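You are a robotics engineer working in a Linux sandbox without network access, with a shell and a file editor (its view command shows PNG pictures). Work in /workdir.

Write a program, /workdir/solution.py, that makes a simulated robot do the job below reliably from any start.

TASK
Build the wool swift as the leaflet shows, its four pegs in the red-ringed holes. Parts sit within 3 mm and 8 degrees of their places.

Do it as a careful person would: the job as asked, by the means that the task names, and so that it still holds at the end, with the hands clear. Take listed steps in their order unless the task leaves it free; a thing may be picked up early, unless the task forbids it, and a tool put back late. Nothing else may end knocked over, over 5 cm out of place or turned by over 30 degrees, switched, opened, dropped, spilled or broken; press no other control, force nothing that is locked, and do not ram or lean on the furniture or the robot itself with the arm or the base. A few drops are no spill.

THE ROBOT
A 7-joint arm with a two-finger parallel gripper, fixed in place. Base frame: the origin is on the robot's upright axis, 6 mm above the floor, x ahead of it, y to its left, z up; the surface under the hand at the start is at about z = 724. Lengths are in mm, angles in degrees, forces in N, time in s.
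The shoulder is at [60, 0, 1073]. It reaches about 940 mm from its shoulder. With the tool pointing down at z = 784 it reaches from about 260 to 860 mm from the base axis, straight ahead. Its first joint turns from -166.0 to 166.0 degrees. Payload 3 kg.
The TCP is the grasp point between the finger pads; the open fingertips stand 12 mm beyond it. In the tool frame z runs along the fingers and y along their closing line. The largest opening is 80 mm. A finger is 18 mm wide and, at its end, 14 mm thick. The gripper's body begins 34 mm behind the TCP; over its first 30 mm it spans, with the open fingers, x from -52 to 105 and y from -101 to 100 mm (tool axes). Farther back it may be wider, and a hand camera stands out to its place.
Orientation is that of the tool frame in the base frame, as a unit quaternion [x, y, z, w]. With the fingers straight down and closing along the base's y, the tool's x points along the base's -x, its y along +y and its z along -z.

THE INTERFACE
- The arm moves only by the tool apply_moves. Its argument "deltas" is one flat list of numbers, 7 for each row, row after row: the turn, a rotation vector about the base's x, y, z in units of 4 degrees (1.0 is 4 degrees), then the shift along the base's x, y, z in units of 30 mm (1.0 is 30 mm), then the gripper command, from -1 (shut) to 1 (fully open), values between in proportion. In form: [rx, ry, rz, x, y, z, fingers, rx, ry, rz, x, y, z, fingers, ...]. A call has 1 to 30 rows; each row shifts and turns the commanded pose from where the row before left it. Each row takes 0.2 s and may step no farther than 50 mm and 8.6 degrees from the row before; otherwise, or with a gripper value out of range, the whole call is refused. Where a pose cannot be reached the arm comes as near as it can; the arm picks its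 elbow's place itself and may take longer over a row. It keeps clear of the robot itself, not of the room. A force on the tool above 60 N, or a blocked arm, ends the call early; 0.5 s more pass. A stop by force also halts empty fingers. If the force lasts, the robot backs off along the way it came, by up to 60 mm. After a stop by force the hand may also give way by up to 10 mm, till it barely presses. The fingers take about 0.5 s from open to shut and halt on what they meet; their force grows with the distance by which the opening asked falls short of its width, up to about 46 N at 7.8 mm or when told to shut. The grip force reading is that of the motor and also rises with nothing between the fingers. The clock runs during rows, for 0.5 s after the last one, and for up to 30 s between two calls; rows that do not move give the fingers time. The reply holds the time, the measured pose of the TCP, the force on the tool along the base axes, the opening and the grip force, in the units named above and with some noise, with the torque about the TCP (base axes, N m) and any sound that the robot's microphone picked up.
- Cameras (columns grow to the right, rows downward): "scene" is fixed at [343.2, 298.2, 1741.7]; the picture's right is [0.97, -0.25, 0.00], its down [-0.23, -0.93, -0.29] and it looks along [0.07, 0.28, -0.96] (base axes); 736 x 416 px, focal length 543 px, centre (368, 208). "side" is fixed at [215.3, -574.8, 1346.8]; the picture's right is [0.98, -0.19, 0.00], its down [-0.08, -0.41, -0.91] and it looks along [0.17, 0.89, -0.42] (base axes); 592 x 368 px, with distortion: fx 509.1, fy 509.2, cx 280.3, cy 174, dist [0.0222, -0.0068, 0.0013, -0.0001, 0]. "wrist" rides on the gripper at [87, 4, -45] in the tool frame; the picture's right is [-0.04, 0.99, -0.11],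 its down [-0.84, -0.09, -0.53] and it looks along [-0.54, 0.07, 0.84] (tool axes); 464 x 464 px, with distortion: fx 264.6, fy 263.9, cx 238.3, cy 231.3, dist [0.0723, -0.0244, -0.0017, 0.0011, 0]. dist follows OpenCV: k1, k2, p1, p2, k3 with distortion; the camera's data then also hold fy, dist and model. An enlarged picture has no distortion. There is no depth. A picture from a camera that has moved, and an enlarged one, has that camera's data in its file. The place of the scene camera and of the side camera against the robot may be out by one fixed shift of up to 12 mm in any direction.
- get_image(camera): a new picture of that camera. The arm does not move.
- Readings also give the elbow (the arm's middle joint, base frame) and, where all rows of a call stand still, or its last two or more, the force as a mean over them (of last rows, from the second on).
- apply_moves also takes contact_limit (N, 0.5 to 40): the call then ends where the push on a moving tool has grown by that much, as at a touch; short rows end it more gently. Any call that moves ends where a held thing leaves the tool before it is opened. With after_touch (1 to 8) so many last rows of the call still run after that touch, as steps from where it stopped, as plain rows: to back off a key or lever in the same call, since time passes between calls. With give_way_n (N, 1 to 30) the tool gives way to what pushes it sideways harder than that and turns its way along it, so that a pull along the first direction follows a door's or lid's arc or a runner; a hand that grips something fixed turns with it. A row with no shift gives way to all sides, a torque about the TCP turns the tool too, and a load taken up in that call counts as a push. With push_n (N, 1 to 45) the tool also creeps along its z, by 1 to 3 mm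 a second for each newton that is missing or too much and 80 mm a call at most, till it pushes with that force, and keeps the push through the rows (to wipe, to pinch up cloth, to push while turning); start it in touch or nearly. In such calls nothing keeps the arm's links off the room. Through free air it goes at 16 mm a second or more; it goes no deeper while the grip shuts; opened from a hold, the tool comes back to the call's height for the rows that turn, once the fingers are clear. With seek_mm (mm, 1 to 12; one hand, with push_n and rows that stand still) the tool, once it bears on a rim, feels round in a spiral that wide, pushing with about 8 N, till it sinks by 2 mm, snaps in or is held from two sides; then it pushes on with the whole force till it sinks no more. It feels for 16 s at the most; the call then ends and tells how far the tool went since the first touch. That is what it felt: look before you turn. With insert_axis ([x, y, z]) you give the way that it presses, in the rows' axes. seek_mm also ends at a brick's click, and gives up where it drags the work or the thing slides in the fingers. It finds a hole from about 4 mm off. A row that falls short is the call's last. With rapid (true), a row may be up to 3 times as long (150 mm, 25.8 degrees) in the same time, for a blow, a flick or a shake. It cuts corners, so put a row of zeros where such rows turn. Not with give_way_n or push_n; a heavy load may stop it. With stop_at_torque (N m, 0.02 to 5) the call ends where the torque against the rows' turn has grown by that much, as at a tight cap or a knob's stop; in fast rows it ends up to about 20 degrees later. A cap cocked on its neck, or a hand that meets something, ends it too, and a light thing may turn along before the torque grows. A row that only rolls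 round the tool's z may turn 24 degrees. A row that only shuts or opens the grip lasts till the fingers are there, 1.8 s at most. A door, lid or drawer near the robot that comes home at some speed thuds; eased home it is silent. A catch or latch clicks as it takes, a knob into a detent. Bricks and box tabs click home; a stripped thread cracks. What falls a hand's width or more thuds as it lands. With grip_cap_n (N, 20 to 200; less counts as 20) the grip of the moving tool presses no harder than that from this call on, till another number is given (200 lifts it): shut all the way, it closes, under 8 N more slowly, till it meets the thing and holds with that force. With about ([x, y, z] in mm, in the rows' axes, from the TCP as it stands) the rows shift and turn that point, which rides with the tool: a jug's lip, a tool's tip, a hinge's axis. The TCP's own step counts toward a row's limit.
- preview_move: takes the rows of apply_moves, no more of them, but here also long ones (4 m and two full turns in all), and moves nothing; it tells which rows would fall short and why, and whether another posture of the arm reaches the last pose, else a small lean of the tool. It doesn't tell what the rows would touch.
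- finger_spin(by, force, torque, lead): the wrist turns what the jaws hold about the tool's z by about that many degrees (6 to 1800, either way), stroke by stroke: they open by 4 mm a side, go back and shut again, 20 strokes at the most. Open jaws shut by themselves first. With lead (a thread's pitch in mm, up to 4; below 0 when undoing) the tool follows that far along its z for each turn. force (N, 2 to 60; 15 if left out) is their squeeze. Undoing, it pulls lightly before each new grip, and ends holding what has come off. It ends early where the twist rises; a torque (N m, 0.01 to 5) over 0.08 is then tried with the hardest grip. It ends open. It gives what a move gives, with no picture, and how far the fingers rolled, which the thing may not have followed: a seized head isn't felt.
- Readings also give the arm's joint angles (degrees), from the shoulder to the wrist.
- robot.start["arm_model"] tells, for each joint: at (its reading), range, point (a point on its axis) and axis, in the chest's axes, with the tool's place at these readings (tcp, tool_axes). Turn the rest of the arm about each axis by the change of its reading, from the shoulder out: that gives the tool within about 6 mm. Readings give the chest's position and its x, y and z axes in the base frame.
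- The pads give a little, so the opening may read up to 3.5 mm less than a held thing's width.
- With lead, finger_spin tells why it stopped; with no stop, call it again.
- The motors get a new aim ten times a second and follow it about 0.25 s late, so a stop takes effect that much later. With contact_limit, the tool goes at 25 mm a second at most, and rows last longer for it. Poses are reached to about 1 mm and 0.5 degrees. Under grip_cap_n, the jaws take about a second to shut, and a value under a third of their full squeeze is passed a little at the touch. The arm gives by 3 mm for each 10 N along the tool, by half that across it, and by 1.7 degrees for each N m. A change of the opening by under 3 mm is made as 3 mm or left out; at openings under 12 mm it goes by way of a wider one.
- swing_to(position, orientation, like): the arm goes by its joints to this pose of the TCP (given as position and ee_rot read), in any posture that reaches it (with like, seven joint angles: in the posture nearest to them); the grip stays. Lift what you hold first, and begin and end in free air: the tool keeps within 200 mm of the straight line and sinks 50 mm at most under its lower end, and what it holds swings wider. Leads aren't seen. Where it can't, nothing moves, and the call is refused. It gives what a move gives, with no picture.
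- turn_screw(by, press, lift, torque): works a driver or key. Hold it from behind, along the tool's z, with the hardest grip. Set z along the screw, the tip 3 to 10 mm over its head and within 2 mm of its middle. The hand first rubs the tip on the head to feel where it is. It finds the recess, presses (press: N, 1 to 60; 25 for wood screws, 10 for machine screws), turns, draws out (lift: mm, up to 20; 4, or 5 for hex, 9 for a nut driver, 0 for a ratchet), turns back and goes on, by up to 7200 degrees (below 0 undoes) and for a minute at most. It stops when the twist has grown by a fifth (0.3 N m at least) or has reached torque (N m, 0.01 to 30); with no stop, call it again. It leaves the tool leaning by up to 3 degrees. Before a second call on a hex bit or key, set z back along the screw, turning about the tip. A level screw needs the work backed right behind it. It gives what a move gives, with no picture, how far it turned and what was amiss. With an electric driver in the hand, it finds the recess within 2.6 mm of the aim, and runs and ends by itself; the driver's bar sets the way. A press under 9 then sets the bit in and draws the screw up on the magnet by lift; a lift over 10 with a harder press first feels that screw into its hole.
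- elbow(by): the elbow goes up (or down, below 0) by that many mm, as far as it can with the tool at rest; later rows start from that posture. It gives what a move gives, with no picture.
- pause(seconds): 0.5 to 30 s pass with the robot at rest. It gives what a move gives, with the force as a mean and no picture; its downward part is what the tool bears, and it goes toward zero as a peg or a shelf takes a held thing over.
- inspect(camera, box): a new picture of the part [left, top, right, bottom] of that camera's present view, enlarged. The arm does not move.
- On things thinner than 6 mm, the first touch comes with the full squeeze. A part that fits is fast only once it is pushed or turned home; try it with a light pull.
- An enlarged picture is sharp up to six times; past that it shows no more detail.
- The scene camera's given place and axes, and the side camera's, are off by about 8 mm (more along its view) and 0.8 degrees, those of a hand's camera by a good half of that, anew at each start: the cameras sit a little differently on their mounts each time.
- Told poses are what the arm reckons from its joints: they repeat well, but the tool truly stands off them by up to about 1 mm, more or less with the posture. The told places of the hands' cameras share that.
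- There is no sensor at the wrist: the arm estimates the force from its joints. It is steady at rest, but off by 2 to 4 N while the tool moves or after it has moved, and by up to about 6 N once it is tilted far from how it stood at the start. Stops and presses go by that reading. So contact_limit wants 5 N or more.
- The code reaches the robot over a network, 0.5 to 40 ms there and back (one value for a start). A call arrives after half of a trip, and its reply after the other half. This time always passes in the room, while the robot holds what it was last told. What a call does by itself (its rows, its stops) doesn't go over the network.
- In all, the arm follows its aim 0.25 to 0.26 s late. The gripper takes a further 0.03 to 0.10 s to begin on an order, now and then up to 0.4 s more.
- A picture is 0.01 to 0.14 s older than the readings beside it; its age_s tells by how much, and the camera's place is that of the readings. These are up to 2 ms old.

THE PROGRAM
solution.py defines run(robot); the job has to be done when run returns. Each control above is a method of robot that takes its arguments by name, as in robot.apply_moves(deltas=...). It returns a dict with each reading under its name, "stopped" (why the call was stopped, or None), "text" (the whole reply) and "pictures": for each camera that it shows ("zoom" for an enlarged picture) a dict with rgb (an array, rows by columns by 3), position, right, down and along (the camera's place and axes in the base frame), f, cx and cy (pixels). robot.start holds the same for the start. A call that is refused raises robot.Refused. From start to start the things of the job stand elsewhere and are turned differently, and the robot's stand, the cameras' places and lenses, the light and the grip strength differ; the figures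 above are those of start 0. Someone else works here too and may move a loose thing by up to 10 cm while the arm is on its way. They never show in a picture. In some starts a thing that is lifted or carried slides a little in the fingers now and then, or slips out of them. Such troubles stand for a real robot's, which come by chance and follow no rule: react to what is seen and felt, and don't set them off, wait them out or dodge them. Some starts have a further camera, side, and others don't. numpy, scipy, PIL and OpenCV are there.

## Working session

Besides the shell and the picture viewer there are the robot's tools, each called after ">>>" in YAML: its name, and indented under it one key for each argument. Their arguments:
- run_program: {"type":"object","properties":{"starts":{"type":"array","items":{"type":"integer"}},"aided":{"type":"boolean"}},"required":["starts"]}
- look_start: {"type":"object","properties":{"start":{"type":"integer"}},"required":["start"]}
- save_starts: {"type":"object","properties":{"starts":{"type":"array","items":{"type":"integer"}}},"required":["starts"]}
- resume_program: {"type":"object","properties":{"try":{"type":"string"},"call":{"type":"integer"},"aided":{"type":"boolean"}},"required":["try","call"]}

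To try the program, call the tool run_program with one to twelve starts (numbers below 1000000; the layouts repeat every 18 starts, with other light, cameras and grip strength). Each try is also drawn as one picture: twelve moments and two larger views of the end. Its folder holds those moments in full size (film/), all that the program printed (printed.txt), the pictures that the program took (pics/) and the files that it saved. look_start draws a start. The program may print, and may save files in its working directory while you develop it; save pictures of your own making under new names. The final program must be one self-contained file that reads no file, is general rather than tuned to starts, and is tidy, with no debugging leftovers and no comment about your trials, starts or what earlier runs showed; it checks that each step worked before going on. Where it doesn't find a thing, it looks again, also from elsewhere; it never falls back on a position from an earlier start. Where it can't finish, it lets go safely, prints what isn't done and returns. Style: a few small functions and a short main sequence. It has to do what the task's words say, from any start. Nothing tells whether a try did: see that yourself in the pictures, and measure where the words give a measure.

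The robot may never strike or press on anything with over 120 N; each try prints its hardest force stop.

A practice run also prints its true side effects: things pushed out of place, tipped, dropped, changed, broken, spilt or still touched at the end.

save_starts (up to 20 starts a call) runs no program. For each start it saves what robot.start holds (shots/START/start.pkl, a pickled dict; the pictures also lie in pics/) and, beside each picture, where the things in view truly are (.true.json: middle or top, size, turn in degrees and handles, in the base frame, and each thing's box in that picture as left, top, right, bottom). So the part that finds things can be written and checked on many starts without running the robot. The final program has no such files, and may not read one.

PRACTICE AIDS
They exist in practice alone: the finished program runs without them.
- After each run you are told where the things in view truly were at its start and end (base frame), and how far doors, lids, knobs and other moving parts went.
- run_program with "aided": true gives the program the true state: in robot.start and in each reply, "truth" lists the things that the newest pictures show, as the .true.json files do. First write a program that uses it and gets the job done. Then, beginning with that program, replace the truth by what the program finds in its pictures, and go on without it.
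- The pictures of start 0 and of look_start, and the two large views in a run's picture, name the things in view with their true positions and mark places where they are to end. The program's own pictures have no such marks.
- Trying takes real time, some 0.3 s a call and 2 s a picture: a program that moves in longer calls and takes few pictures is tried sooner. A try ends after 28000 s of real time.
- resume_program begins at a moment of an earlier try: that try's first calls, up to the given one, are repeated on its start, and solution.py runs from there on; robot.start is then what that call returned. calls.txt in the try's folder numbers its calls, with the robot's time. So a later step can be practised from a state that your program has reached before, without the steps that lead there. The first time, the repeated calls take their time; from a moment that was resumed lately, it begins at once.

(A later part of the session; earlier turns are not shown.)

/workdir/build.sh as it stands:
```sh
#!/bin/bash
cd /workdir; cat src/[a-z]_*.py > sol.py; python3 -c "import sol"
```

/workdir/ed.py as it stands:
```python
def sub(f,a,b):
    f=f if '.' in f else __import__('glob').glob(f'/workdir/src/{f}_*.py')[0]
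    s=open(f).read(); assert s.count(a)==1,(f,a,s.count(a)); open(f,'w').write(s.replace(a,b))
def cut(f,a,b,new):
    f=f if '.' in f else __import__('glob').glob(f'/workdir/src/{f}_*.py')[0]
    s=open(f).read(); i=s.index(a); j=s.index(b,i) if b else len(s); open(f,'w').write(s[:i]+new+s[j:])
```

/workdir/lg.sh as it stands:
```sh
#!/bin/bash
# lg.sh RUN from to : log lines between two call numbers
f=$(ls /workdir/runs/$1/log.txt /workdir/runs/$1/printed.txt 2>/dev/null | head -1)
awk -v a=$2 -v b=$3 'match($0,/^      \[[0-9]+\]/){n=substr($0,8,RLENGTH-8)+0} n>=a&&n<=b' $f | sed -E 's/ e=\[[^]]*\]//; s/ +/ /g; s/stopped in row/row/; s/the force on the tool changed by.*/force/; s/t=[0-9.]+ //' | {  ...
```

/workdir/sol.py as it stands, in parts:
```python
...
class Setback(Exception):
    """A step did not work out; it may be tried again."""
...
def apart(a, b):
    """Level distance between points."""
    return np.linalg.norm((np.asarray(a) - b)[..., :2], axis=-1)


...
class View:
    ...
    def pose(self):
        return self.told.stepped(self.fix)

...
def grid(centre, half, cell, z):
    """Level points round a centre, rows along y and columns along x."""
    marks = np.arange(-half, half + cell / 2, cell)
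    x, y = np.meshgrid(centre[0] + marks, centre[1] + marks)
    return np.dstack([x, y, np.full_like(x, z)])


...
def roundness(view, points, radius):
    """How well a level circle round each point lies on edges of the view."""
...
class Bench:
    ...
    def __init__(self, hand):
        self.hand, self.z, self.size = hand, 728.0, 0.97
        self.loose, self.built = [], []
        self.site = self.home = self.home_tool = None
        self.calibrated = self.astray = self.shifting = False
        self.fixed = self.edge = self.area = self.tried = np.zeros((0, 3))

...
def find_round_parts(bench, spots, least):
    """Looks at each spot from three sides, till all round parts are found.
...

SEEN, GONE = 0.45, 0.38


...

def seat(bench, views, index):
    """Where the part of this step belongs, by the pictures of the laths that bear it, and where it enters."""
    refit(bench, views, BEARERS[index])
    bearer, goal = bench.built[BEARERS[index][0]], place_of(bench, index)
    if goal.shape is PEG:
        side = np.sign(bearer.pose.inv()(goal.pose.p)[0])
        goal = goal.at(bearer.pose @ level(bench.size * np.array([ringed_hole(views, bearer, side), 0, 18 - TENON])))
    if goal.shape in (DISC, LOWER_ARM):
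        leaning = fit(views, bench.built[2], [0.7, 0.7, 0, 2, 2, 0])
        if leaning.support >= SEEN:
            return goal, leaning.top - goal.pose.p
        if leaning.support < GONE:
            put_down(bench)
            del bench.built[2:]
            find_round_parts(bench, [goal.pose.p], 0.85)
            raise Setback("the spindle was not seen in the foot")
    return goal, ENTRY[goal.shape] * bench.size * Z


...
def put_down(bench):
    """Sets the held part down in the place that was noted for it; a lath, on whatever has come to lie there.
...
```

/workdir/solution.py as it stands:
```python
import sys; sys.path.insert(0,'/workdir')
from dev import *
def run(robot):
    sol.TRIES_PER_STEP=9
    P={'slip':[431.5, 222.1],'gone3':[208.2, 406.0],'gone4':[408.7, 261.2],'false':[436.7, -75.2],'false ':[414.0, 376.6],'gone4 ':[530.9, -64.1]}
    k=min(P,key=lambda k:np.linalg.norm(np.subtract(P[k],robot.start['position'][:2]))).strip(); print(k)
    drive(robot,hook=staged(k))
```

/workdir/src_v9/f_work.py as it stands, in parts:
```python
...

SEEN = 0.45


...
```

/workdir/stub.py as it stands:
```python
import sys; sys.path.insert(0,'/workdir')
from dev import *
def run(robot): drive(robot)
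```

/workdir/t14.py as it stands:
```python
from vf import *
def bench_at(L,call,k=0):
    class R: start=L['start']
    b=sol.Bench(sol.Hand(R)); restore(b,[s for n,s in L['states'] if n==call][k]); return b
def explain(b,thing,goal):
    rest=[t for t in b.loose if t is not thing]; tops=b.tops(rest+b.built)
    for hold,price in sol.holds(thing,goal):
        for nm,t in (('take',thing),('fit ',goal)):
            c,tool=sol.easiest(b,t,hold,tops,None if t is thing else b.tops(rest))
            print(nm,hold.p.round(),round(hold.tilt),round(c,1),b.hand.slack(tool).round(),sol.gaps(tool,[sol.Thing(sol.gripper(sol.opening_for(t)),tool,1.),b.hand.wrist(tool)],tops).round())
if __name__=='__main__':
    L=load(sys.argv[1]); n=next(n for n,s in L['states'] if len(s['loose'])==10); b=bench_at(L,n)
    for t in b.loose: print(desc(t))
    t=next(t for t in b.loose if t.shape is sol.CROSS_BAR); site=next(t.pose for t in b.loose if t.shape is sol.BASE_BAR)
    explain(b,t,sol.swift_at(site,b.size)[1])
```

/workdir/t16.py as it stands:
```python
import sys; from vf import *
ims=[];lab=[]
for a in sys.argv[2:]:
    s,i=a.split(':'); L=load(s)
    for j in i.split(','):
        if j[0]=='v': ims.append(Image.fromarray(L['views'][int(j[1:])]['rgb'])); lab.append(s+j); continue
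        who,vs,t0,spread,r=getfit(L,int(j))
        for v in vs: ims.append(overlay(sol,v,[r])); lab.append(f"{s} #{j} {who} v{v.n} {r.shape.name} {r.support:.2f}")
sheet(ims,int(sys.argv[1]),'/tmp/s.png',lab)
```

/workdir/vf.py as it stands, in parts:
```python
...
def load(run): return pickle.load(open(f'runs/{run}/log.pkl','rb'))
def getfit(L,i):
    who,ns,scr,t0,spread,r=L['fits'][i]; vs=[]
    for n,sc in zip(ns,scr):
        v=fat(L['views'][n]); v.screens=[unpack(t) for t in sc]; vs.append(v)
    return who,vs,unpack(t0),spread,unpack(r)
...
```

>>> run_program:
  starts: [0,1,2,3,4,5]

```text
start 0: the program ran to its end; ended at 499 s after 347 calls; force stops 0; side effects: none; picture: runs/059_start0/film.png
truly, at the start (base frame, mm): swift base bar middle [377.0, 530.0, 734.0], turned 121.0 degrees; swift cross bar middle [354.0, 363.0, 734.0], turned 135.0 degrees; steel spindle middle [632.0, 271.0, 762.0], turned -40.0 degrees; swift spacer disc middle [553.0, 228.0, 734.0], turned -149.0 degrees; swift arm middle [284.0, 745.0, 733.0], turned 49.0 degrees; swift arm middle [188.0, 817.0, 733.0], turned 56.0 degrees; swift peg middle [663.0, 369.0, 782.0], turned -44.0 degrees; swift peg middle [700.0, 333.0, 782.0], turned -44.0 degrees; swift peg middle [700.0, 408.0, 782.0], turned -44.0 degrees; swift peg middle [737.0, 372.0, 782.0], turned -44.0 degrees
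truly, at the end (base frame, mm): swift base bar middle [377.0, 529.0, 734.0], turned 121.0 degrees; swift cross bar middle [377.0, 529.0, 734.0], turned 31.0 degrees; steel spindle middle [377.0, 529.0, 761.0], turned -3.0 degrees; swift spacer disc middle [377.0, 529.0, 754.0], turned -118.0 degrees; swift arm middle [377.0, 528.0, 772.0], turned -60.0 degrees; swift arm middle [377.0, 528.0, 772.0], turned -150.0 degrees; swift peg middle [497.0, 597.0, 819.0], turned -14.0 degrees; swift peg middle [258.0, 458.0, 819.0], turned -91.0 degrees; swift peg middle [307.0, 647.0, 819.0], turned 42.0 degrees; swift peg middle [446.0, 410.0, 819.0], turned -29.0 degrees
slip
built 10 misfit 0.9 off [1.2] | 148:spacer disc slipped

start 1: the program ran to its end; ended at 589 s after 403 calls; force stops 0; side effects: none; picture: runs/059_start1/film.png
truly, at the start (base frame, mm): 
truly, at the end (base frame, mm): swift base bar middle [352.0, 507.0, 739.0], turned -52.0 degrees; swift cross bar middle [352.0, 507.0, 739.0], turned -142.0 degrees; steel spindle middle [352.0, 507.0, 766.0], turned -10.0 degrees; swift spacer disc middle [352.0, 508.0, 759.0], turned -48.0 degrees; swift arm middle [353.0, 507.0, 777.0], turned 128.0 degrees; swift arm middle [352.0, 507.0, 777.0], turned -142.0 degrees; swift peg middle [461.0, 591.0, 824.0], turned -10.0 degrees; swift peg middle [244.0, 422.0, 824.0], turned -88.0 degrees; swift peg middle [437.0, 398.0, 824.0], turned -25.0 degrees; swift peg middle [268.0, 616.0, 824.0], turned -39.0 degrees
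gone3
built 10 misfit 1.9 off [0.6] | 145:spindle was not seen in foot

start 2: the program ran to its end; ended at 476 s after 331 calls; force stops 0; side effects: none; picture: runs/059_start2/film.png
truly, at the start (base frame, mm): 
truly, at the end (base frame, mm): swift base bar middle [401.0, 559.0, 737.0], turned 170.0 degrees; swift cross bar middle [401.0, 559.0, 737.0], turned 80.0 degrees; steel spindle middle [575.0, 241.0, 763.0], turned -47.0 degrees; swift spacer disc middle [403.0, 560.0, 756.0], turned -98.0 degrees; swift arm middle [402.0, 559.0, 774.0], turned 171.0 degrees; swift arm middle [403.0, 558.0, 774.0], turned -99.0 degrees; swift peg middle [423.0, 688.0, 819.0], turned 34.0 degrees; swift peg middle [382.0, 428.0, 818.0], turned -116.0 degrees; swift peg middle [272.0, 580.0, 818.0], turned 7.0 degrees; swift peg middle [532.0, 537.0, 818.0], turned -25.0 degrees
gone4
built 10 misfit 1.2 off [1.4] |

start 3: the program ran to its end; ended at 659 s after 444 calls; force stops 0; side effects: none; picture: runs/059_start3/film.png
truly, at the start (base frame, mm): 
truly, at the end (base frame, mm): swift base bar middle [435.0, 384.0, 734.0], turned -19.0 degrees; swift cross bar middle [435.0, 384.0, 734.0], turned 71.0 degrees; steel spindle middle [435.0, 384.0, 761.0], turned -8.0 degrees; swift spacer disc middle [435.0, 383.0, 754.0], turned 176.0 degrees; swift arm middle [434.0, 383.0, 773.0], turned -19.0 degrees; swift arm middle [434.0, 384.0, 773.0], turned 71.0 degrees; swift peg middle [388.0, 252.0, 820.0], turned 46.0 degrees; swift peg middle [480.0, 515.0, 820.0], turned -8.0 degrees; swift peg middle [302.0, 429.0, 820.0], turned -63.0 degrees; swift peg middle [566.0, 338.0, 820.0], turned -27.0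 degrees
false
built 10 misfit 0.9 off [0.6] | 167:spindle was not seen in foot | 225:spindle was not seen in foot | 285:upper arm slipped

start 4: the program ran to its end; ended at 621 s after 433 calls; force stops 0; side effects: none; picture: runs/059_start4/film.png
truly, at the start (base frame, mm): swift base bar middle [306.0, 540.0, 733.0], turned 109.0 degrees; swift cross bar middle [491.0, 625.0, 733.0], turned -67.0 degrees; steel spindle middle [592.0, 242.0, 760.0], turned -46.0 degrees; swift spacer disc middle [569.0, 380.0, 733.0], turned -140.0 degrees; swift arm middle [260.0, 757.0, 732.0], turned 53.0 degrees; swift arm middle [105.0, 786.0, 732.0], turned 42.0 degrees; swift peg middle [635.0, 352.0, 781.0], turned -27.0 degrees; swift peg middle [678.0, 290.0, 781.0], turned -46.0 degrees; swift peg middle [665.0, 380.0, 781.0], turned -54.0 degrees; swift peg middle [717.0, 328.0, 781.0], turned -46.0 degrees
truly, at the end (base frame, mm): swift base bar middle [381.0, 580.0, 733.0], turned 110.0 degrees; swift cross bar middle [381.0, 580.0, 733.0], turned 20.0 degrees; steel spindle middle [381.0, 580.0, 759.0], turned -14.0 degrees; swift spacer disc middle [381.0, 580.0, 752.0], turned -44.0 degrees; swift arm middle [381.0, 580.0, 771.0], turned -71.0 degrees; swift arm middle [380.0, 580.0, 771.0], turned -161.0 degrees; swift peg middle [249.0, 535.0, 818.0], turned 16.0 degrees; swift peg middle [335.0, 710.0, 818.0], turned 4.0 degrees; swift peg middle [512.0, 625.0, 818.0], turned -20.0 degrees; swift peg middle [426.0, 449.0, 818.0], turned -120.0 degrees
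false
built 10 misfit 1.1 off [0.7] | 181:spindle was not seen in foot | 237:spindle was not seen in foot

start 5: the program ran to its end; ended at 757 s after 480 calls; force stops 0; side effects: none; picture: runs/059_start5/film.png
truly, at the start (base frame, mm): swift base bar middle [799.0, -63.0, 746.0], turned 46.0 degrees; swift cross bar middle [717.0, 365.0, 746.0], turned 171.0 degrees; steel spindle middle [568.0, -340.0, 773.0], turned -95.0 degrees; swift spacer disc middle [729.0, -471.0, 746.0], turned -41.0 degrees; swift arm middle [708.0, 264.0, 745.0], turned 7.0 degrees; swift arm middle [481.0, -272.0, 745.0], turned 82.0 degrees; swift peg middle [666.0, -323.0, 793.0], turned -95.0 degrees; swift peg middle [662.0, -373.0, 793.0], turned -95.0 degrees; swift peg middle [719.0, -327.0, 793.0], turned -95.0 degrees; swift peg middle [715.0, -377.0, 793.0], turned -95.0 degrees
truly, at the end (base frame, mm): swift base bar middle [737.0, 2.0, 746.0], turned 46.0 degrees; swift cross bar middle [737.0, 2.0, 746.0], turned -44.0 degrees; steel spindle middle [737.0, 3.0, 772.0], turned -63.0 degrees; swift spacer disc middle [737.0, 2.0, 765.0], turned -116.0 degrees; swift arm middle [737.0, 3.0, 783.0], turned 46.0 degrees; swift arm middle [736.0, 3.0, 783.0], turned 136.0 degrees; swift peg middle [833.0, -91.0, 829.0], turned -64.0 degrees; swift peg middle [639.0, 98.0, 829.0], turned -139.0 degrees; swift peg middle [643.0, -94.0, 829.0], turned -79.0 degrees; swift peg middle [831.0, 101.0, 829.0], turned -109.0 degrees
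gone4
built 10 misfit 1.1 off [1.1] | 85:fingers missed base bar | 169:lower arm slipped | 214:spindle was not seen in foot | 315:upper arm slipped
```

```bash
cd /workdir && cat src/c_find.py | sed -n 55,99p; grep -H ' seat .*spindle' runs/059*/log.txt | sed -E 's/^runs\/([^/]*)\/.*(fit#[0-9]+).*sup=([0-9.]+).*/\3 \1 \2/' | tr '\n' ';'
```

```text
def find_strips(mask, points, length, width, count, penalty=0.6):
    """Scores and level poses of the strips of this size that match a mask best, the best first."""
    cell, best, yaws = points[0, 1, 0] - points[0, 0, 0], np.zeros(mask.shape), np.zeros(mask.shape)
    for yaw in np.arange(0.0, 180, 2.5):
        score = cv2.filter2D(mask.astype(np.float32), -1, strip_template(length, width, yaw, cell, penalty))
        best, yaws = np.maximum(best, score), np.where(score > best, yaw, yaws)
    found = []
    while len(found) < count and best.max() > 0.45:
        index = np.unravel_index(best.argmax(), best.shape)
        found.append((best[index], level(points[index], yaws[index])))
        local = np.abs(found[-1][1].inv()(points))
        best[(local[..., 0] < length / 2) & (local[..., 1] < width / 2 + 10)] = 0
    return found


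def lath_strips(mask, points, shape, size, count):
    return find_strips(mask, points, shape.length * size, shape.width * size + 3, count)


def roundness(view, points, radius):
    """How well a level circle round each point lies on edges of the view."""
    pixels, cell = view.project(points)[0], points[0, 1, 0] - points[0, 0, 0]
    light = cv2.GaussianBlur(sample(view.light, pixels), (0, 0), 0.5 / cell)
    around = cv2.blur(light.mean(2), (9, 9))[..., None]
    down, across = (np.gradient(light @ COLOUR_AXES.T, cell, axis=axis) / around for axis in (0, 1))
    seen, score = view.sees(points), 0
    for c, s, _ in bearing(np.arange(0.0, 180, 15)):
        edge = np.linalg.norm(c * across + s * down, axis=2) - np.linalg.norm(c * down - s * across, axis=2)
        edge = cv2.dilate(seen * np.maximum(edge, 0) / (np.abs(edge) + 0.15), np.ones((3, 3)))
        for side in (-radius / cell, radius / cell):
            score = score + np.roll(edge, (round(side * s), round(side * c)), (0, 1)) / 24
    return score


def find_circles(views, centre, half, z, radius, count):
    """Scores and middles of the level circles at this height that all the views agree on best."""
    points = grid(centre, half, 0.7, z)
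    score = cv2.GaussianBlur(np.mean([roundness(view, points, radius) for view in views], 0), (0, 0), 1)
    found = []
    for _ in range(count):
        found.append((score.max(), points[np.unravel_index(score.argmax(), score.shape)]))
        score[apart(points, found[-1][1]) < radius] = -1
    return found
0.91 059_start0 fit#58;0.83 059_start0 fit#93;0.16 059_start1 fit#77;0.80 059_start1 fit#106;0.77 059_start1 fit#117;0.35 059_start2 fit#51;0.40 059_start2 fit#62;0.73 059_start3 fit#84;0.79 059_start3 fit#134;0.94 059_start4 fit#82;0.88 059_start4 fit#117;0.31 059_start5 fit#112;0.23 059_start5 fit#126;0.66 059_start5 fit#166;
```

```bash
cd /workdir && cat > t44.py <<'E'
import glob,sys; from vf import *
from multiprocessing import Pool
def one(r):
    out=[]
    try: L=load(r)
    except Exception as e: return out
    for i,f in enumerate(L['fits']):
        if f[0]=='seat' and f[5][0]=='spindle':
            who,vs,t0,spread,p=getfit(L,i)
            for v in vs: v.screens=[s for s in v.screens if s.shape is not sol.SPINDLE]
            P=sol.grid(t0.top,14,.7,t0.top[2]-1)
            rr=[sol.cv2.GaussianBlur(sol.roundness(v,P,4*p.size),(0,0),1) for v in vs]
            sc=np.mean(rr,0); sc[sol.apart(P,t0.top)>4]=0
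            out.append((round(float(sc.max()),2),round(p.support,2),r,i))
    return out
rs=[d.split('/')[1] for d in sorted(glob.glob('runs/05*/log.pkl'))]
with Pool(4) as P: res=sum(P.map(one,rs),[])
for x in sorted(res)[:18]: print(x)
print(len(res))
E
python3 t44.py; python3 t16.py 4 059_start2:51,62
```

```text
(0.07, 0.79, '059_start3', 134)
(0.14, 0.88, '059_start4', 117)
(0.16, 0.16, '059_start1', 77)
(0.21, 0.77, '059_start1', 117)
(0.28, 0.84, '050_start204', 71)
(0.32, 0.83, '052_start310', 79)
(0.33, 0.22, '056_start407', 586)
(0.34, 0.92, '056_start408', 76)
(0.35, 0.4, '059_start2', 62)
(0.37, 0.91, '056_start400', 82)
(0.38, 0.83, '059_start0', 93)
(0.38, 0.93, '056_start406', 82)
(0.41, 0.35, '059_start2', 51)
(0.42, 0.31, '056_start407', 600)
(0.42, 0.31, '059_start5', 112)
(0.45, 0.23, '059_start5', 126)
(0.51, 0.89, '050_start203', 70)
(0.54, 0.84, '056_start409', 86)
72
```

View /tmp/s.png

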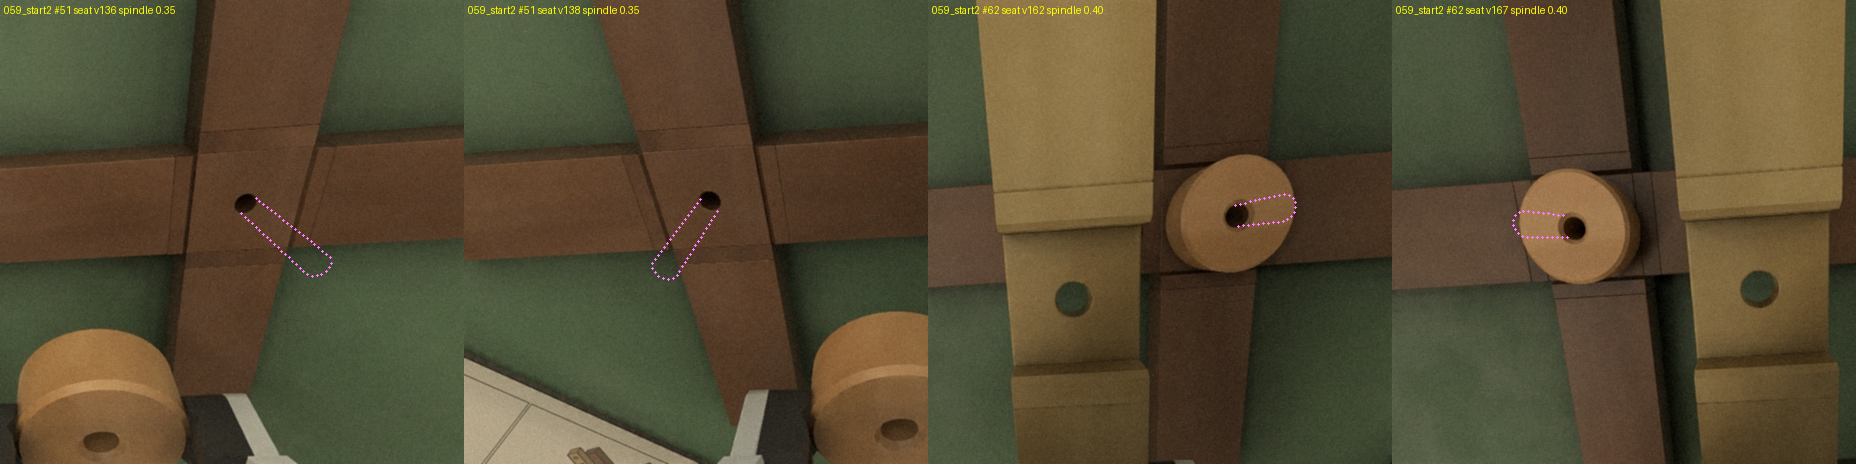

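```bash
cd /workdir && python3 - <<'E'
from ed import *
sub('f','''        if leaning.support < GONE:
            put_down(bench)
            del bench.built[2:]
            find_round_parts(bench, [goal.pose.p], 0.85)
            raise Setback("the spindle was not seen in the foot")
''','''        if not bench.doubted:
            doubt_spindle(bench)
''')
sub('f','''def seat(bench, views, index):''','''def doubt_spindle(bench):
    """Frees the hand and goes back to the spindle's step, after a closer look at what stands on the foot."""
    put_down(bench)
    bench.built, bench.doubted = bench.built[:2], True
    find_round_parts(bench, [bench.built[0].pose.p], 0.85)
    raise Setback("the spindle was not seen in the foot")


def seat(bench, views, index):''')
sub('f','SEEN, GONE = 0.45, 0.38\n','SEEN = 0.45\n')
sub('d','self.calibrated = self.astray = self.shifting = False','self.calibrated = self.astray = self.shifting = self.doubted = False')
E
./build.sh; awk 'length>120' sol.py; python3 -m pyflakes sol.py 2>&1 | head; python3 - <<'E'
import ast,re
s=open('/workdir/sol.py').read(); t=ast.parse(s)
names=[n.name for n in ast.walk(t) if isinstance(n,(ast.FunctionDef,ast.ClassDef))]+[x.id for n in t.body if isinstance(n,ast.Assign) for tg in n.targets for x in ast.walk(tg) if isinstance(x,ast.Name)]+[a.asname or a.name for n in t.body if isinstance(n,(ast.Import,ast.ImportFrom)) for a in n.names]
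print([n for n in names if len(re.findall(r'\b'+n+r'\b',s))<2])
E
rm -rf src_v10; cp -r src src_v10; cp stub.py solution.py
```

```text
python3.13: No module named pyflakes
['__call__', '__matmul__']
```

>>> run_program:
  starts: [500,501,502,503,504,505,506,507,508,509,510,511]

```text
start 500: the program ran to its end; ended at 590 s after 411 calls; force stops 0; side effects: none; picture: runs/060_start500/film.png
truly, at the start (base frame, mm): 
truly, at the end (base frame, mm): swift base bar middle [121.0, 580.0, 749.0], turned 50.0 degrees; swift cross bar middle [120.0, 580.0, 749.0], turned -40.0 degrees; steel spindle middle [120.0, 580.0, 777.0], turned -6.0 degrees; swift spacer disc middle [121.0, 580.0, 770.0], turned -151.0 degrees; swift arm middle [120.0, 580.0, 789.0], turned -130.0 degrees; swift arm middle [120.0, 580.0, 789.0], turned -40.0 degrees; swift peg middle [228.0, 489.0, 837.0], turned 8.0 degrees; swift peg middle [11.0, 671.0, 837.0], turned -67.0 degrees; swift peg middle [211.0, 688.0, 837.0], turned 53.0 degrees; swift peg middle [28.0, 472.0, 837.0], turned 23.0 degrees
built 10 misfit 1.2 off [0.6] | 81:arm did not get to [434. 473. 754.] (stopped in row 7: force

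start 501: the program ran to its end; ended at 501 s after 364 calls; force stops 0; side effects: none; picture: runs/060_start501/film.png
truly, at the start (base frame, mm): 
truly, at the end (base frame, mm): swift base bar middle [300.0, 600.0, 734.0], turned -90.0 degrees; swift cross bar middle [300.0, 600.0, 734.0], turned 180.0 degrees; steel spindle middle [300.0, 600.0, 761.0], turned 11.0 degrees; swift spacer disc middle [301.0, 600.0, 754.0], turned 32.0 degrees; swift arm middle [300.0, 599.0, 772.0], turned -90.0 degrees; swift arm middle [300.0, 599.0, 772.0], turned 0.0 degrees; swift peg middle [436.0, 598.0, 818.0], turned -26.0 degrees; swift peg middle [164.0, 599.0, 818.0], turned -40.0 degrees; swift peg middle [300.0, 735.0, 818.0], turned -34.0 degrees; swift peg middle [299.0, 463.0, 818.0], turned 5.0 degrees
built 10 misfit 0.9 off [1.3] |

start 502: the program ran to its end; ended at 513 s after 354 calls; force stops 0; side effects: none; picture: runs/060_start502/film.png
truly, at the start (base frame, mm): 
truly, at the end (base frame, mm): swift base bar middle [500.0, 480.0, 748.0], turned 10.0 degrees; swift cross bar middle [500.0, 480.0, 748.0], turned -80.0 degrees; steel spindle middle [500.0, 479.0, 776.0], turned -24.0 degrees; swift spacer disc middle [500.0, 479.0, 768.0], turned 93.0 degrees; swift arm middle [500.0, 479.0, 788.0], turned -170.0 degrees; swift arm middle [500.0, 479.0, 788.0], turned -80.0 degrees; swift peg middle [641.0, 503.0, 836.0], turned -84.0 degrees; swift peg middle [359.0, 455.0, 836.0], turned -23.0 degrees; swift peg middle [476.0, 620.0, 836.0], turned 66.0 degrees; swift peg middle [524.0, 337.0, 836.0], turned -38.0 degrees
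built 10 misfit 0.7 off [0.3] |

start 503: the program ran to its end; ended at 490 s after 338 calls; force stops 0; side effects: none; picture: runs/060_start503/film.png
truly, at the start (base frame, mm): 
truly, at the end (base frame, mm): swift base bar middle [503.0, 308.0, 746.0], turned 107.0 degrees; swift cross bar middle [503.0, 309.0, 746.0], turned -163.0 degrees; steel spindle middle [503.0, 309.0, 775.0], turned 3.0 degrees; swift spacer disc middle [502.0, 309.0, 767.0], turned 171.0 degrees; swift arm middle [504.0, 309.0, 787.0], turned 107.0 degrees; swift arm middle [503.0, 309.0, 787.0], turned 17.0 degrees; swift peg middle [361.0, 266.0, 837.0], turned 44.0 degrees; swift peg middle [645.0, 351.0, 837.0], turned -12.0 degrees; swift peg middle [546.0, 167.0, 837.0], turned -46.0 degrees; swift peg middle [461.0, 451.0, 837.0], turned -76.0 degrees
built 10 misfit 1.2 off [0.5] |

start 504: the program ran to its end; ended at 459 s after 324 calls; force stops 0; side effects: none; picture: runs/060_start504/film.png
truly, at the start (base frame, mm): swift base bar middle [377.0, 530.0, 734.0], turned 121.0 degrees; swift cross bar middle [354.0, 363.0, 734.0], turned 135.0 degrees; steel spindle middle [632.0, 271.0, 762.0], turned -40.0 degrees; swift spacer disc middle [553.0, 228.0, 734.0], turned -149.0 degrees; swift arm middle [284.0, 745.0, 733.0], turned 49.0 degrees; swift arm middle [188.0, 817.0, 733.0], turned 56.0 degrees; swift peg middle [663.0, 369.0, 782.0], turned -44.0 degrees; swift peg middle [700.0, 333.0, 782.0], turned -44.0 degrees; swift peg middle [700.0, 408.0, 782.0], turned -44.0 degrees; swift peg middle [737.0, 372.0, 782.0], turned -44.0 degrees
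truly, at the end (base frame, mm): swift base bar middle [377.0, 530.0, 734.0], turned 121.0 degrees; swift cross bar middle [377.0, 530.0, 734.0], turned 31.0 degrees; steel spindle middle [377.0, 529.0, 761.0], turned -5.0 degrees; swift spacer disc middle [378.0, 530.0, 754.0], turned -117.0 degrees; swift arm middle [377.0, 529.0, 772.0], turned -59.0 degrees; swift arm middle [376.0, 529.0, 772.0], turned -149.0 degrees; swift peg middle [494.0, 600.0, 820.0], turned -13.0 degrees; swift peg middle [258.0, 458.0, 818.0], turned -88.0 degrees; swift peg middle [306.0, 647.0, 819.0], turned 55.0 degrees; swift peg middle [448.0, 411.0, 819.0], turned -28.0 degrees
built 10 misfit 1.1 off [0.8] |

start 505: the program ran to its end; ended at 542 s after 372 calls; force stops 0; side effects: none; picture: runs/060_start505/film.png
truly, at the start (base frame, mm): 
truly, at the end (base frame, mm): swift base bar middle [352.0, 507.0, 739.0], turned -52.0 degrees; swift cross bar middle [352.0, 508.0, 739.0], turned -142.0 degrees; steel spindle middle [352.0, 508.0, 766.0], turned -12.0 degrees; swift spacer disc middle [352.0, 508.0, 759.0], turned -37.0 degrees; swift arm middle [353.0, 508.0, 777.0], turned 128.0 degrees; swift arm middle [352.0, 508.0, 777.0], turned -142.0 degrees; swift peg middle [461.0, 593.0, 824.0], turned -10.0 degrees; swift peg middle [243.0, 424.0, 824.0], turned -85.0 degrees; swift peg middle [438.0, 399.0, 824.0], turned -25.0 degrees; swift peg middle [268.0, 617.0, 824.0], turned -46.0 degrees
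built 10 misfit 0.7 off [0.5] | 145:spacer disc has shifted in fingers | 207:upper arm slipped

start 506: the program ran to its end; ended at 495 s after 358 calls; force stops 0; side effects: none; picture: runs/060_start506/film.png
truly, at the start (base frame, mm): 
truly, at the end (base frame, mm): swift base bar middle [419.0, 541.0, 737.0], turned 170.0 degrees; swift cross bar middle [419.0, 541.0, 737.0], turned 80.0 degrees; steel spindle middle [419.0, 542.0, 762.0], turned -13.0 degrees; swift spacer disc middle [419.0, 541.0, 756.0], turned -98.0 degrees; swift arm middle [419.0, 542.0, 774.0], turned 170.0 degrees; swift arm middle [419.0, 542.0, 774.0], turned -100.0 degrees; swift peg middle [441.0, 673.0, 818.0], turned -12.0 degrees; swift peg middle [397.0, 413.0, 819.0], turned -117.0 degrees; swift peg middle [288.0, 565.0, 818.0], turned 12.0 degrees; swift peg middle [549.0, 519.0, 818.0], turned -25.0 degrees
built 10 misfit 1.5 off [1.3] |

start 507: the program ran to its end; ended at 518 s after 354 calls; force stops 0; side effects: none; picture: runs/060_start507/film.png
truly, at the start (base frame, mm): 
truly, at the end (base frame, mm): swift base bar middle [435.0, 386.0, 734.0], turned -19.0 degrees; swift cross bar middle [435.0, 386.0, 734.0], turned 71.0 degrees; steel spindle middle [435.0, 386.0, 761.0], turned -7.0 degrees; swift spacer disc middle [435.0, 386.0, 754.0], turned 175.0 degrees; swift arm middle [436.0, 386.0, 773.0], turned -19.0 degrees; swift arm middle [435.0, 385.0, 773.0], turned 71.0 degrees; swift peg middle [389.0, 254.0, 820.0], turned 37.0 degrees; swift peg middle [481.0, 517.0, 820.0], turned -8.0 degrees; swift peg middle [304.0, 432.0, 820.0], turned -81.0 degrees; swift peg middle [567.0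, 339.0, 820.0], turned -28.0 degrees
built 10 misfit 1.6 off [1.8, 0.7] |

start 508: the program ran to its end; ended at 512 s after 359 calls; force stops 0; side effects: none; picture: runs/060_start508/film.png
truly, at the start (base frame, mm): swift base bar middle [306.0, 540.0, 733.0], turned 109.0 degrees; swift cross bar middle [491.0, 625.0, 733.0], turned -67.0 degrees; steel spindle middle [592.0, 242.0, 760.0], turned -46.0 degrees; swift spacer disc middle [569.0, 380.0, 733.0], turned -140.0 degrees; swift arm middle [260.0, 757.0, 732.0], turned 53.0 degrees; swift arm middle [105.0, 786.0, 732.0], turned 42.0 degrees; swift peg middle [635.0, 352.0, 781.0], turned -27.0 degrees; swift peg middle [678.0, 290.0, 781.0], turned -46.0 degrees; swift peg middle [665.0, 380.0, 781.0], turned -54.0 degrees; swift peg middle [717.0, 328.0, 781.0], turned -46.0 degrees
truly, at the end (base frame, mm): swift base bar middle [399.0, 581.0, 733.0], turned 110.0 degrees; swift cross bar middle [398.0, 581.0, 733.0], turned 20.0 degrees; steel spindle middle [399.0, 582.0, 759.0], turned -14.0 degrees; swift spacer disc middle [399.0, 582.0, 752.0], turned -45.0 degrees; swift arm middle [399.0, 583.0, 771.0], turned -70.0 degrees; swift arm middle [399.0, 583.0, 771.0], turned -160.0 degrees; swift peg middle [268.0, 536.0, 818.0], turned 12.0 degrees; swift peg middle [352.0, 713.0, 818.0], turned 4.0 degrees; swift peg middle [529.0, 630.0, 818.0], turned -19.0 degrees; swift peg middle [445.0, 452.0, 818.0], turned -116.0 degrees
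built 10 misfit 1.2 off [1.2] |

start 509: the program ran to its end; ended at 957 s after 548 calls; force stops 0; side effects: none; picture: runs/060_start509/film.png
truly, at the start (base frame, mm): swift base bar middle [799.0, -63.0, 746.0], turned 46.0 degrees; swift cross bar middle [717.0, 365.0, 746.0], turned 171.0 degrees; steel spindle middle [568.0, -340.0, 773.0], turned -95.0 degrees; swift spacer disc middle [729.0, -471.0, 746.0], turned -41.0 degrees; swift arm middle [708.0, 264.0, 745.0], turned 7.0 degrees; swift arm middle [481.0, -272.0, 745.0], turned 82.0 degrees; swift peg middle [666.0, -323.0, 793.0], turned -95.0 degrees; swift peg middle [662.0, -373.0, 793.0], turned -95.0 degrees; swift peg middle [719.0, -327.0, 793.0], turned -95.0 degrees; swift peg middle [715.0, -377.0, 793.0], turned -95.0 degrees
truly, at the end (base frame, mm): swift base bar middle [719.0, -80.0, 746.0], turned -50.0 degrees; swift cross bar middle [719.0, -80.0, 746.0], turned 40.0 degrees; steel spindle middle [719.0, -80.0, 772.0], turned -69.0 degrees; swift spacer disc middle [741.0, -488.0, 746.0], turned -44.0 degrees; swift arm middle [708.0, 264.0, 745.0], turned 7.0 degrees; swift arm middle [481.0, -272.0, 745.0], turned 82.0 degrees; swift peg middle [666.0, -323.0, 793.0], turned -95.0 degrees; swift peg middle [662.0, -373.0, 793.0], turned -95.0 degrees; swift peg middle [719.0, -327.0, 793.0], turned -95.0 degrees; swift peg middle [715.0, -377.0, 793.0], turned -95.0 degrees
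built 3 misfit 1.0 off [] | 171:spacer disc slipped | 200:there is no room to take and fit spacer disc | 226:there is no room to take and fit spacer disc | 252:there is no room to take and fit spacer disc | 294:there is no room to take and fit spacer disc | 320:there is no room to take and fit spacer disc | 346:there is no room to take and fit spacer disc | 372:there is no room to take and fit spacer disc | 398:there is no room to take and fit spacer disc | 440:there is no room to take and fit spacer disc | 466:there is no room to take and fit spacer disc | 492:there is no room to take and fit spacer disc | 518:there is no room to take and fit spacer disc | 544:there is no room to take and fit spacer disc

start 510: the program ran to its end; ended at 483 s after 342 calls; force stops 0; side effects: none; picture: runs/060_start510/film.png
truly, at the start (base frame, mm): 
truly, at the end (base frame, mm): swift base bar middle [381.0, 515.0, 747.0], turned -132.0 degrees; swift cross bar middle [382.0, 515.0, 747.0], turned -42.0 degrees; steel spindle middle [382.0, 515.0, 773.0], turned -7.0 degrees; swift spacer disc middle [382.0, 514.0, 766.0], turned 72.0 degrees; swift arm middle [383.0, 514.0, 785.0], turned 48.0 degrees; swift arm middle [383.0, 514.0, 785.0], turned -42.0 degrees; swift peg middle [486.0, 421.0, 832.0], turned -33.0 degrees; swift peg middle [279.0, 607.0, 832.0], turned -76.0 degrees; swift peg middle [290.0, 412.0, 832.0], turned -18.0 degrees; swift peg middle [475.0, 617.0, 832.0], turned -66.0 degrees
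built 10 misfit 1.0 off [1.4] |

start 511: the program ran to its end; ended at 540 s after 380 calls; force stops 0; side effects: none; picture: runs/060_start511/film.png
truly, at the start (base frame, mm): swift base bar middle [369.0, 482.0, 742.0], turned -145.0 degrees; swift cross bar middle [526.0, 295.0, 742.0], turned 59.0 degrees; steel spindle middle [582.0, 178.0, 768.0], turned -51.0 degrees; swift spacer disc middle [595.0, 36.0, 742.0], turned -72.0 degrees; swift arm middle [303.0, 694.0, 741.0], turned 33.0 degrees; swift arm middle [181.0, 757.0, 741.0], turned 44.0 degrees; swift peg middle [642.0, 257.0, 787.0], turned -51.0 degrees; swift peg middle [673.0, 220.0, 787.0], turned -51.0 degrees; swift peg middle [682.0, 290.0, 787.0], turned -51.0 degrees; swift peg middle [713.0, 252.0, 787.0], turned -51.0 degrees; wool swift leaflet middle [643.0, 597.0, 871.0], turned -53.0 degrees
truly, at the end (base frame, mm): swift base bar middle [368.0, 482.0, 742.0], turned -145.0 degrees; swift cross bar middle [368.0, 482.0, 742.0], turned 125.0 degrees; steel spindle middle [369.0, 483.0, 767.0], turned -21.0 degrees; swift spacer disc middle [368.0, 482.0, 760.0], turned -23.0 degrees; swift arm middle [369.0, 483.0, 778.0], turned 35.0 degrees; swift arm middle [369.0, 483.0, 778.0], turned -55.0 degrees; swift peg middle [444.0, 376.0, 822.0], turned -32.0 degrees; swift peg middle [295.0, 591.0, 822.0], turned -77.0 degrees; swift peg middle [261.0, 408.0, 822.0], turned -17.0 degrees; swift peg middle [477.0, 557.0, 822.0], turned -66.0 degrees
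built 10 misfit 0.9 off [2.5, 1.1] | 84:cross bar slipped
```

```bash
cd /workdir && ./lg.sh 060_start509 160 201 j | grep -v find_standing | cut -c1-200 | head -50; cat t42.py | head -20
```

```text
 [160] apply n=2 p=[726.3, -12.3, 878.2] F=[0.8, -0.5, 0.9] w=79.4 j=[-1, 34, 0, 100, 0, 46, -11] 
 [161] apply n=16 p=[728.3, -469.7, 877.9] F=[0.7, -0.9, -0.4] w=79.4 j=[-37, 59, 7, 59, -20, 52, -129] 
 [162] apply n=3 p=[728.2, -470.1, 818.2] F=[0.9, 0.2, -0.3] w=79.4 j=[-37, 65, 6, 57, -20, 48, -128] 
 fit#59 sight [163] spacer disc p=[ 728.97 -470.72 736.35] yaw=0.0 tilsup=0.98 d=[ 0.19 -0.28 0.15] [0. 0. 0.]
 [164] apply n=2 p=[729.1, -469.7, 818.0] F=[2.0, -0.6, 0.6] w=54.7 j=[-37, 65, 6, 57, -20, 48, -128] 
 [165] apply n=2 p=[729.1, -470.3, 793.3] F=[0.5, -0.6, 1.0] w=54.7 j=[-37, 68, 6, 55, -20, 47, -128] 
 [166] apply {'contact_limit': 10} n=10 p=[729.1, -470.3, 758.0] F=[-0.9, -0.8, 0.3] w=54.7 j=[-36, 73, 5, 51, -20, 46, -128] 
 [167] apply n=2 p=[729.1, -470.3, 758.0] F=[-0.9, -0.8, 0.3] w=40.7 j=[-36, 73, 5, 51, -20, 46, -128] 
 [168] apply {'contact_limit': 20} n=7 p=[728.9, -470.8, 788.1] F=[1.0, -1.6, 0.3] w=40.7 j=[-37, 69, 6, 54, -20, 47, -128] 
 fit#60 fit_ends [169] spacer disc p=[ 729.04 -471.27 766.45] yaw=105.0 tilsup=0.97 d=[-0.57 -0.2 -0.16] [0.06 0.01 0. ]
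 [170] apply n=5 p=[729.3, -470.2, 873.5] F=[-0.1, -2.4, 1.9] w=0.0 j=[-37, 59, 7, 59, -20, 52, -129] STOP row 4: the held thing left the tool; the commanded pose is 
 [171] apply n=2 p=[729.1, -470.1, 873.3] F=[0.8, -1.3, -1.0] w=54.0 j=[-37, 59, 7, 59, -20, 52, -129] 
Setback: the spacer disc slipped out of the fingers
== call 171: step 3 spacer disc
 [172] apply n=7 p=[716.3, -460.6, 1086.5] F=[0.8, 0.0, 0.1] w=54.0 j=[-37, 46, 8, 52, -17, 72, -134] 
 [173] apply n=2 p=[716.4, -460.6, 1086.5] F=[0.8, 0.0, 0.0] w=79.8 j=[-37, 46, 8, 52, -17, 72, -134] 
 [174] apply n=22 p=[485.2, -299.5, 1205.9] F=[0.6, -0.4, 1.2] w=79.8 j=[-34, -8, -1, 107, 0, 80, 0] 
 [176] apply n=8 p=[294.5, -464.1, 1205.7] F=[1.6, 0.5, 0.3] w=79.8 j=[-46, -8, -16, 107, -2, 80, 1] 
 [178] apply n=14 p=[575.9, -64.4, 1205.8] F=[-0.3, 0.1, -0.4] w=79.8 j=[-21, -8, 13, 108, 2, 80, -2] 
 [180] apply n=8 p=[545.4, 185.3, 1206.5] F=[-0.5, -0.5, 0.8] w=79.8 j=[-7, -8, 26, 107, 4, 81, -3] 
 [181] swing {'position': [545.4, 185.3, 1206.5], 'orientation': [-0.1799402697440221, 0.9836734746006542, 0.0019993363304891348, -0.0019993363304891348], 'like': [20.883903405472438, 0, 0, 110, 0, 70
 [183] apply n=8 p=[401.4, 392.1, 1206.4] F=[-0.4, 0.1, 1.1] w=79.8 j=[30, -8, 18, 108, 3, 80, -2] 
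 [185] apply n=13 p=[501.1, -48.8, 1194.3] F=[0.0, -1.1, -0.2] w=79.8 j=[7, -22, -11, 123, -4, 79, 4] 
 [187] apply n=13 p=[691.9, -370.2, 944.6] F=[1.0, -0.9, 0.4] w=79.8 j=[-14, 42, -22, 78, 17, 63, 50] 
 [189] apply n=9 p=[709.5, -360.1, 945.2] F=[-0.8, -1.9, 0.4] w=79.8 j=[-21, 43, -12, 74, 9, 63, -5] 
 [191] apply n=10 p=[709.3, -339.5, 945.2] F=[0.2, -0.6, 0.7] w=79.8 j=[-25, 40, -3, 78, 2, 62, -60] 
 [193] apply n=18 p=[689.5, -472.3, 945.1] F=[-1.2, -0.6, 0.7] w=79.8 j=[-26, 57, -23, 51, 20, 74, 52] 
 [195] apply n=10 p=[700.1, -460.0, 945.0] F=[-0.1, -1.0, -0.3] w=79.8 j=[-29, 57, -14, 50, 12, 74, -4] 
 [197] apply n=10 p=[707.7, -445.3, 944.9] F=[-0.2, -0.6, -0.1] w=79.8 j=[-32, 55, -5, 52, 4, 73, -60] 
 [199] apply n=18 p=[741.5, -488.2, 819.0] F=[0.6, -2.8, 0.7] w=79.8 j=[-40, 69, 10, 50, -15, 47, -164] 
 fit#73 sight [200] spacer disc p=[ 741.15 -488.11 736.39] yaw=0.0 tilsup=0.99 d=[0.38 0.02 0.19] [0. 0. 0.]
Setback: there is no room to take and fit the spacer disc
== call 200: step 3 spacer disc
 [201] apply n=8 p=[722.3, -474.0, 1086.8] F=[0.9, -0.7, 0.6] w=79.8 j=[-40, 46, 10, 51, -11, 68, -166] 
from t14 import *
L=load(sys.argv[1]); ns=[int(x) for x in sys.argv[2].split(',')]
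b=bench_at(L,L['states'][-1][0],-1); vs=[fat(L['views'][n],b.hand.fix) for n in ns]
c=sol.Chart(b,vs); g=sol.greenness(vs,c.points)
im=np.zeros(g.shape+(3,),np.uint8); im[~np.isnan(g)]=60; im[c.bare]=(0,120,0); im[c.table&c.bare]=(0,190,0); im[c.table&~c.bare]=(90,90,200); im[c.covered]=(255,255,255); im[c.wood]=(255,180,0)
ims=[Image.fromarray(im[::-1]).crop((150,0,551,401)).resize((464,464))]+[Image.fromarray(v.rgb) for v in vs]
for bl in c.blobs(b.parts()): print(len(bl),bl.mean(0))
sheet(ims,3,'/tmp/s.png',['chart']+[str(n) for n in ns])
```

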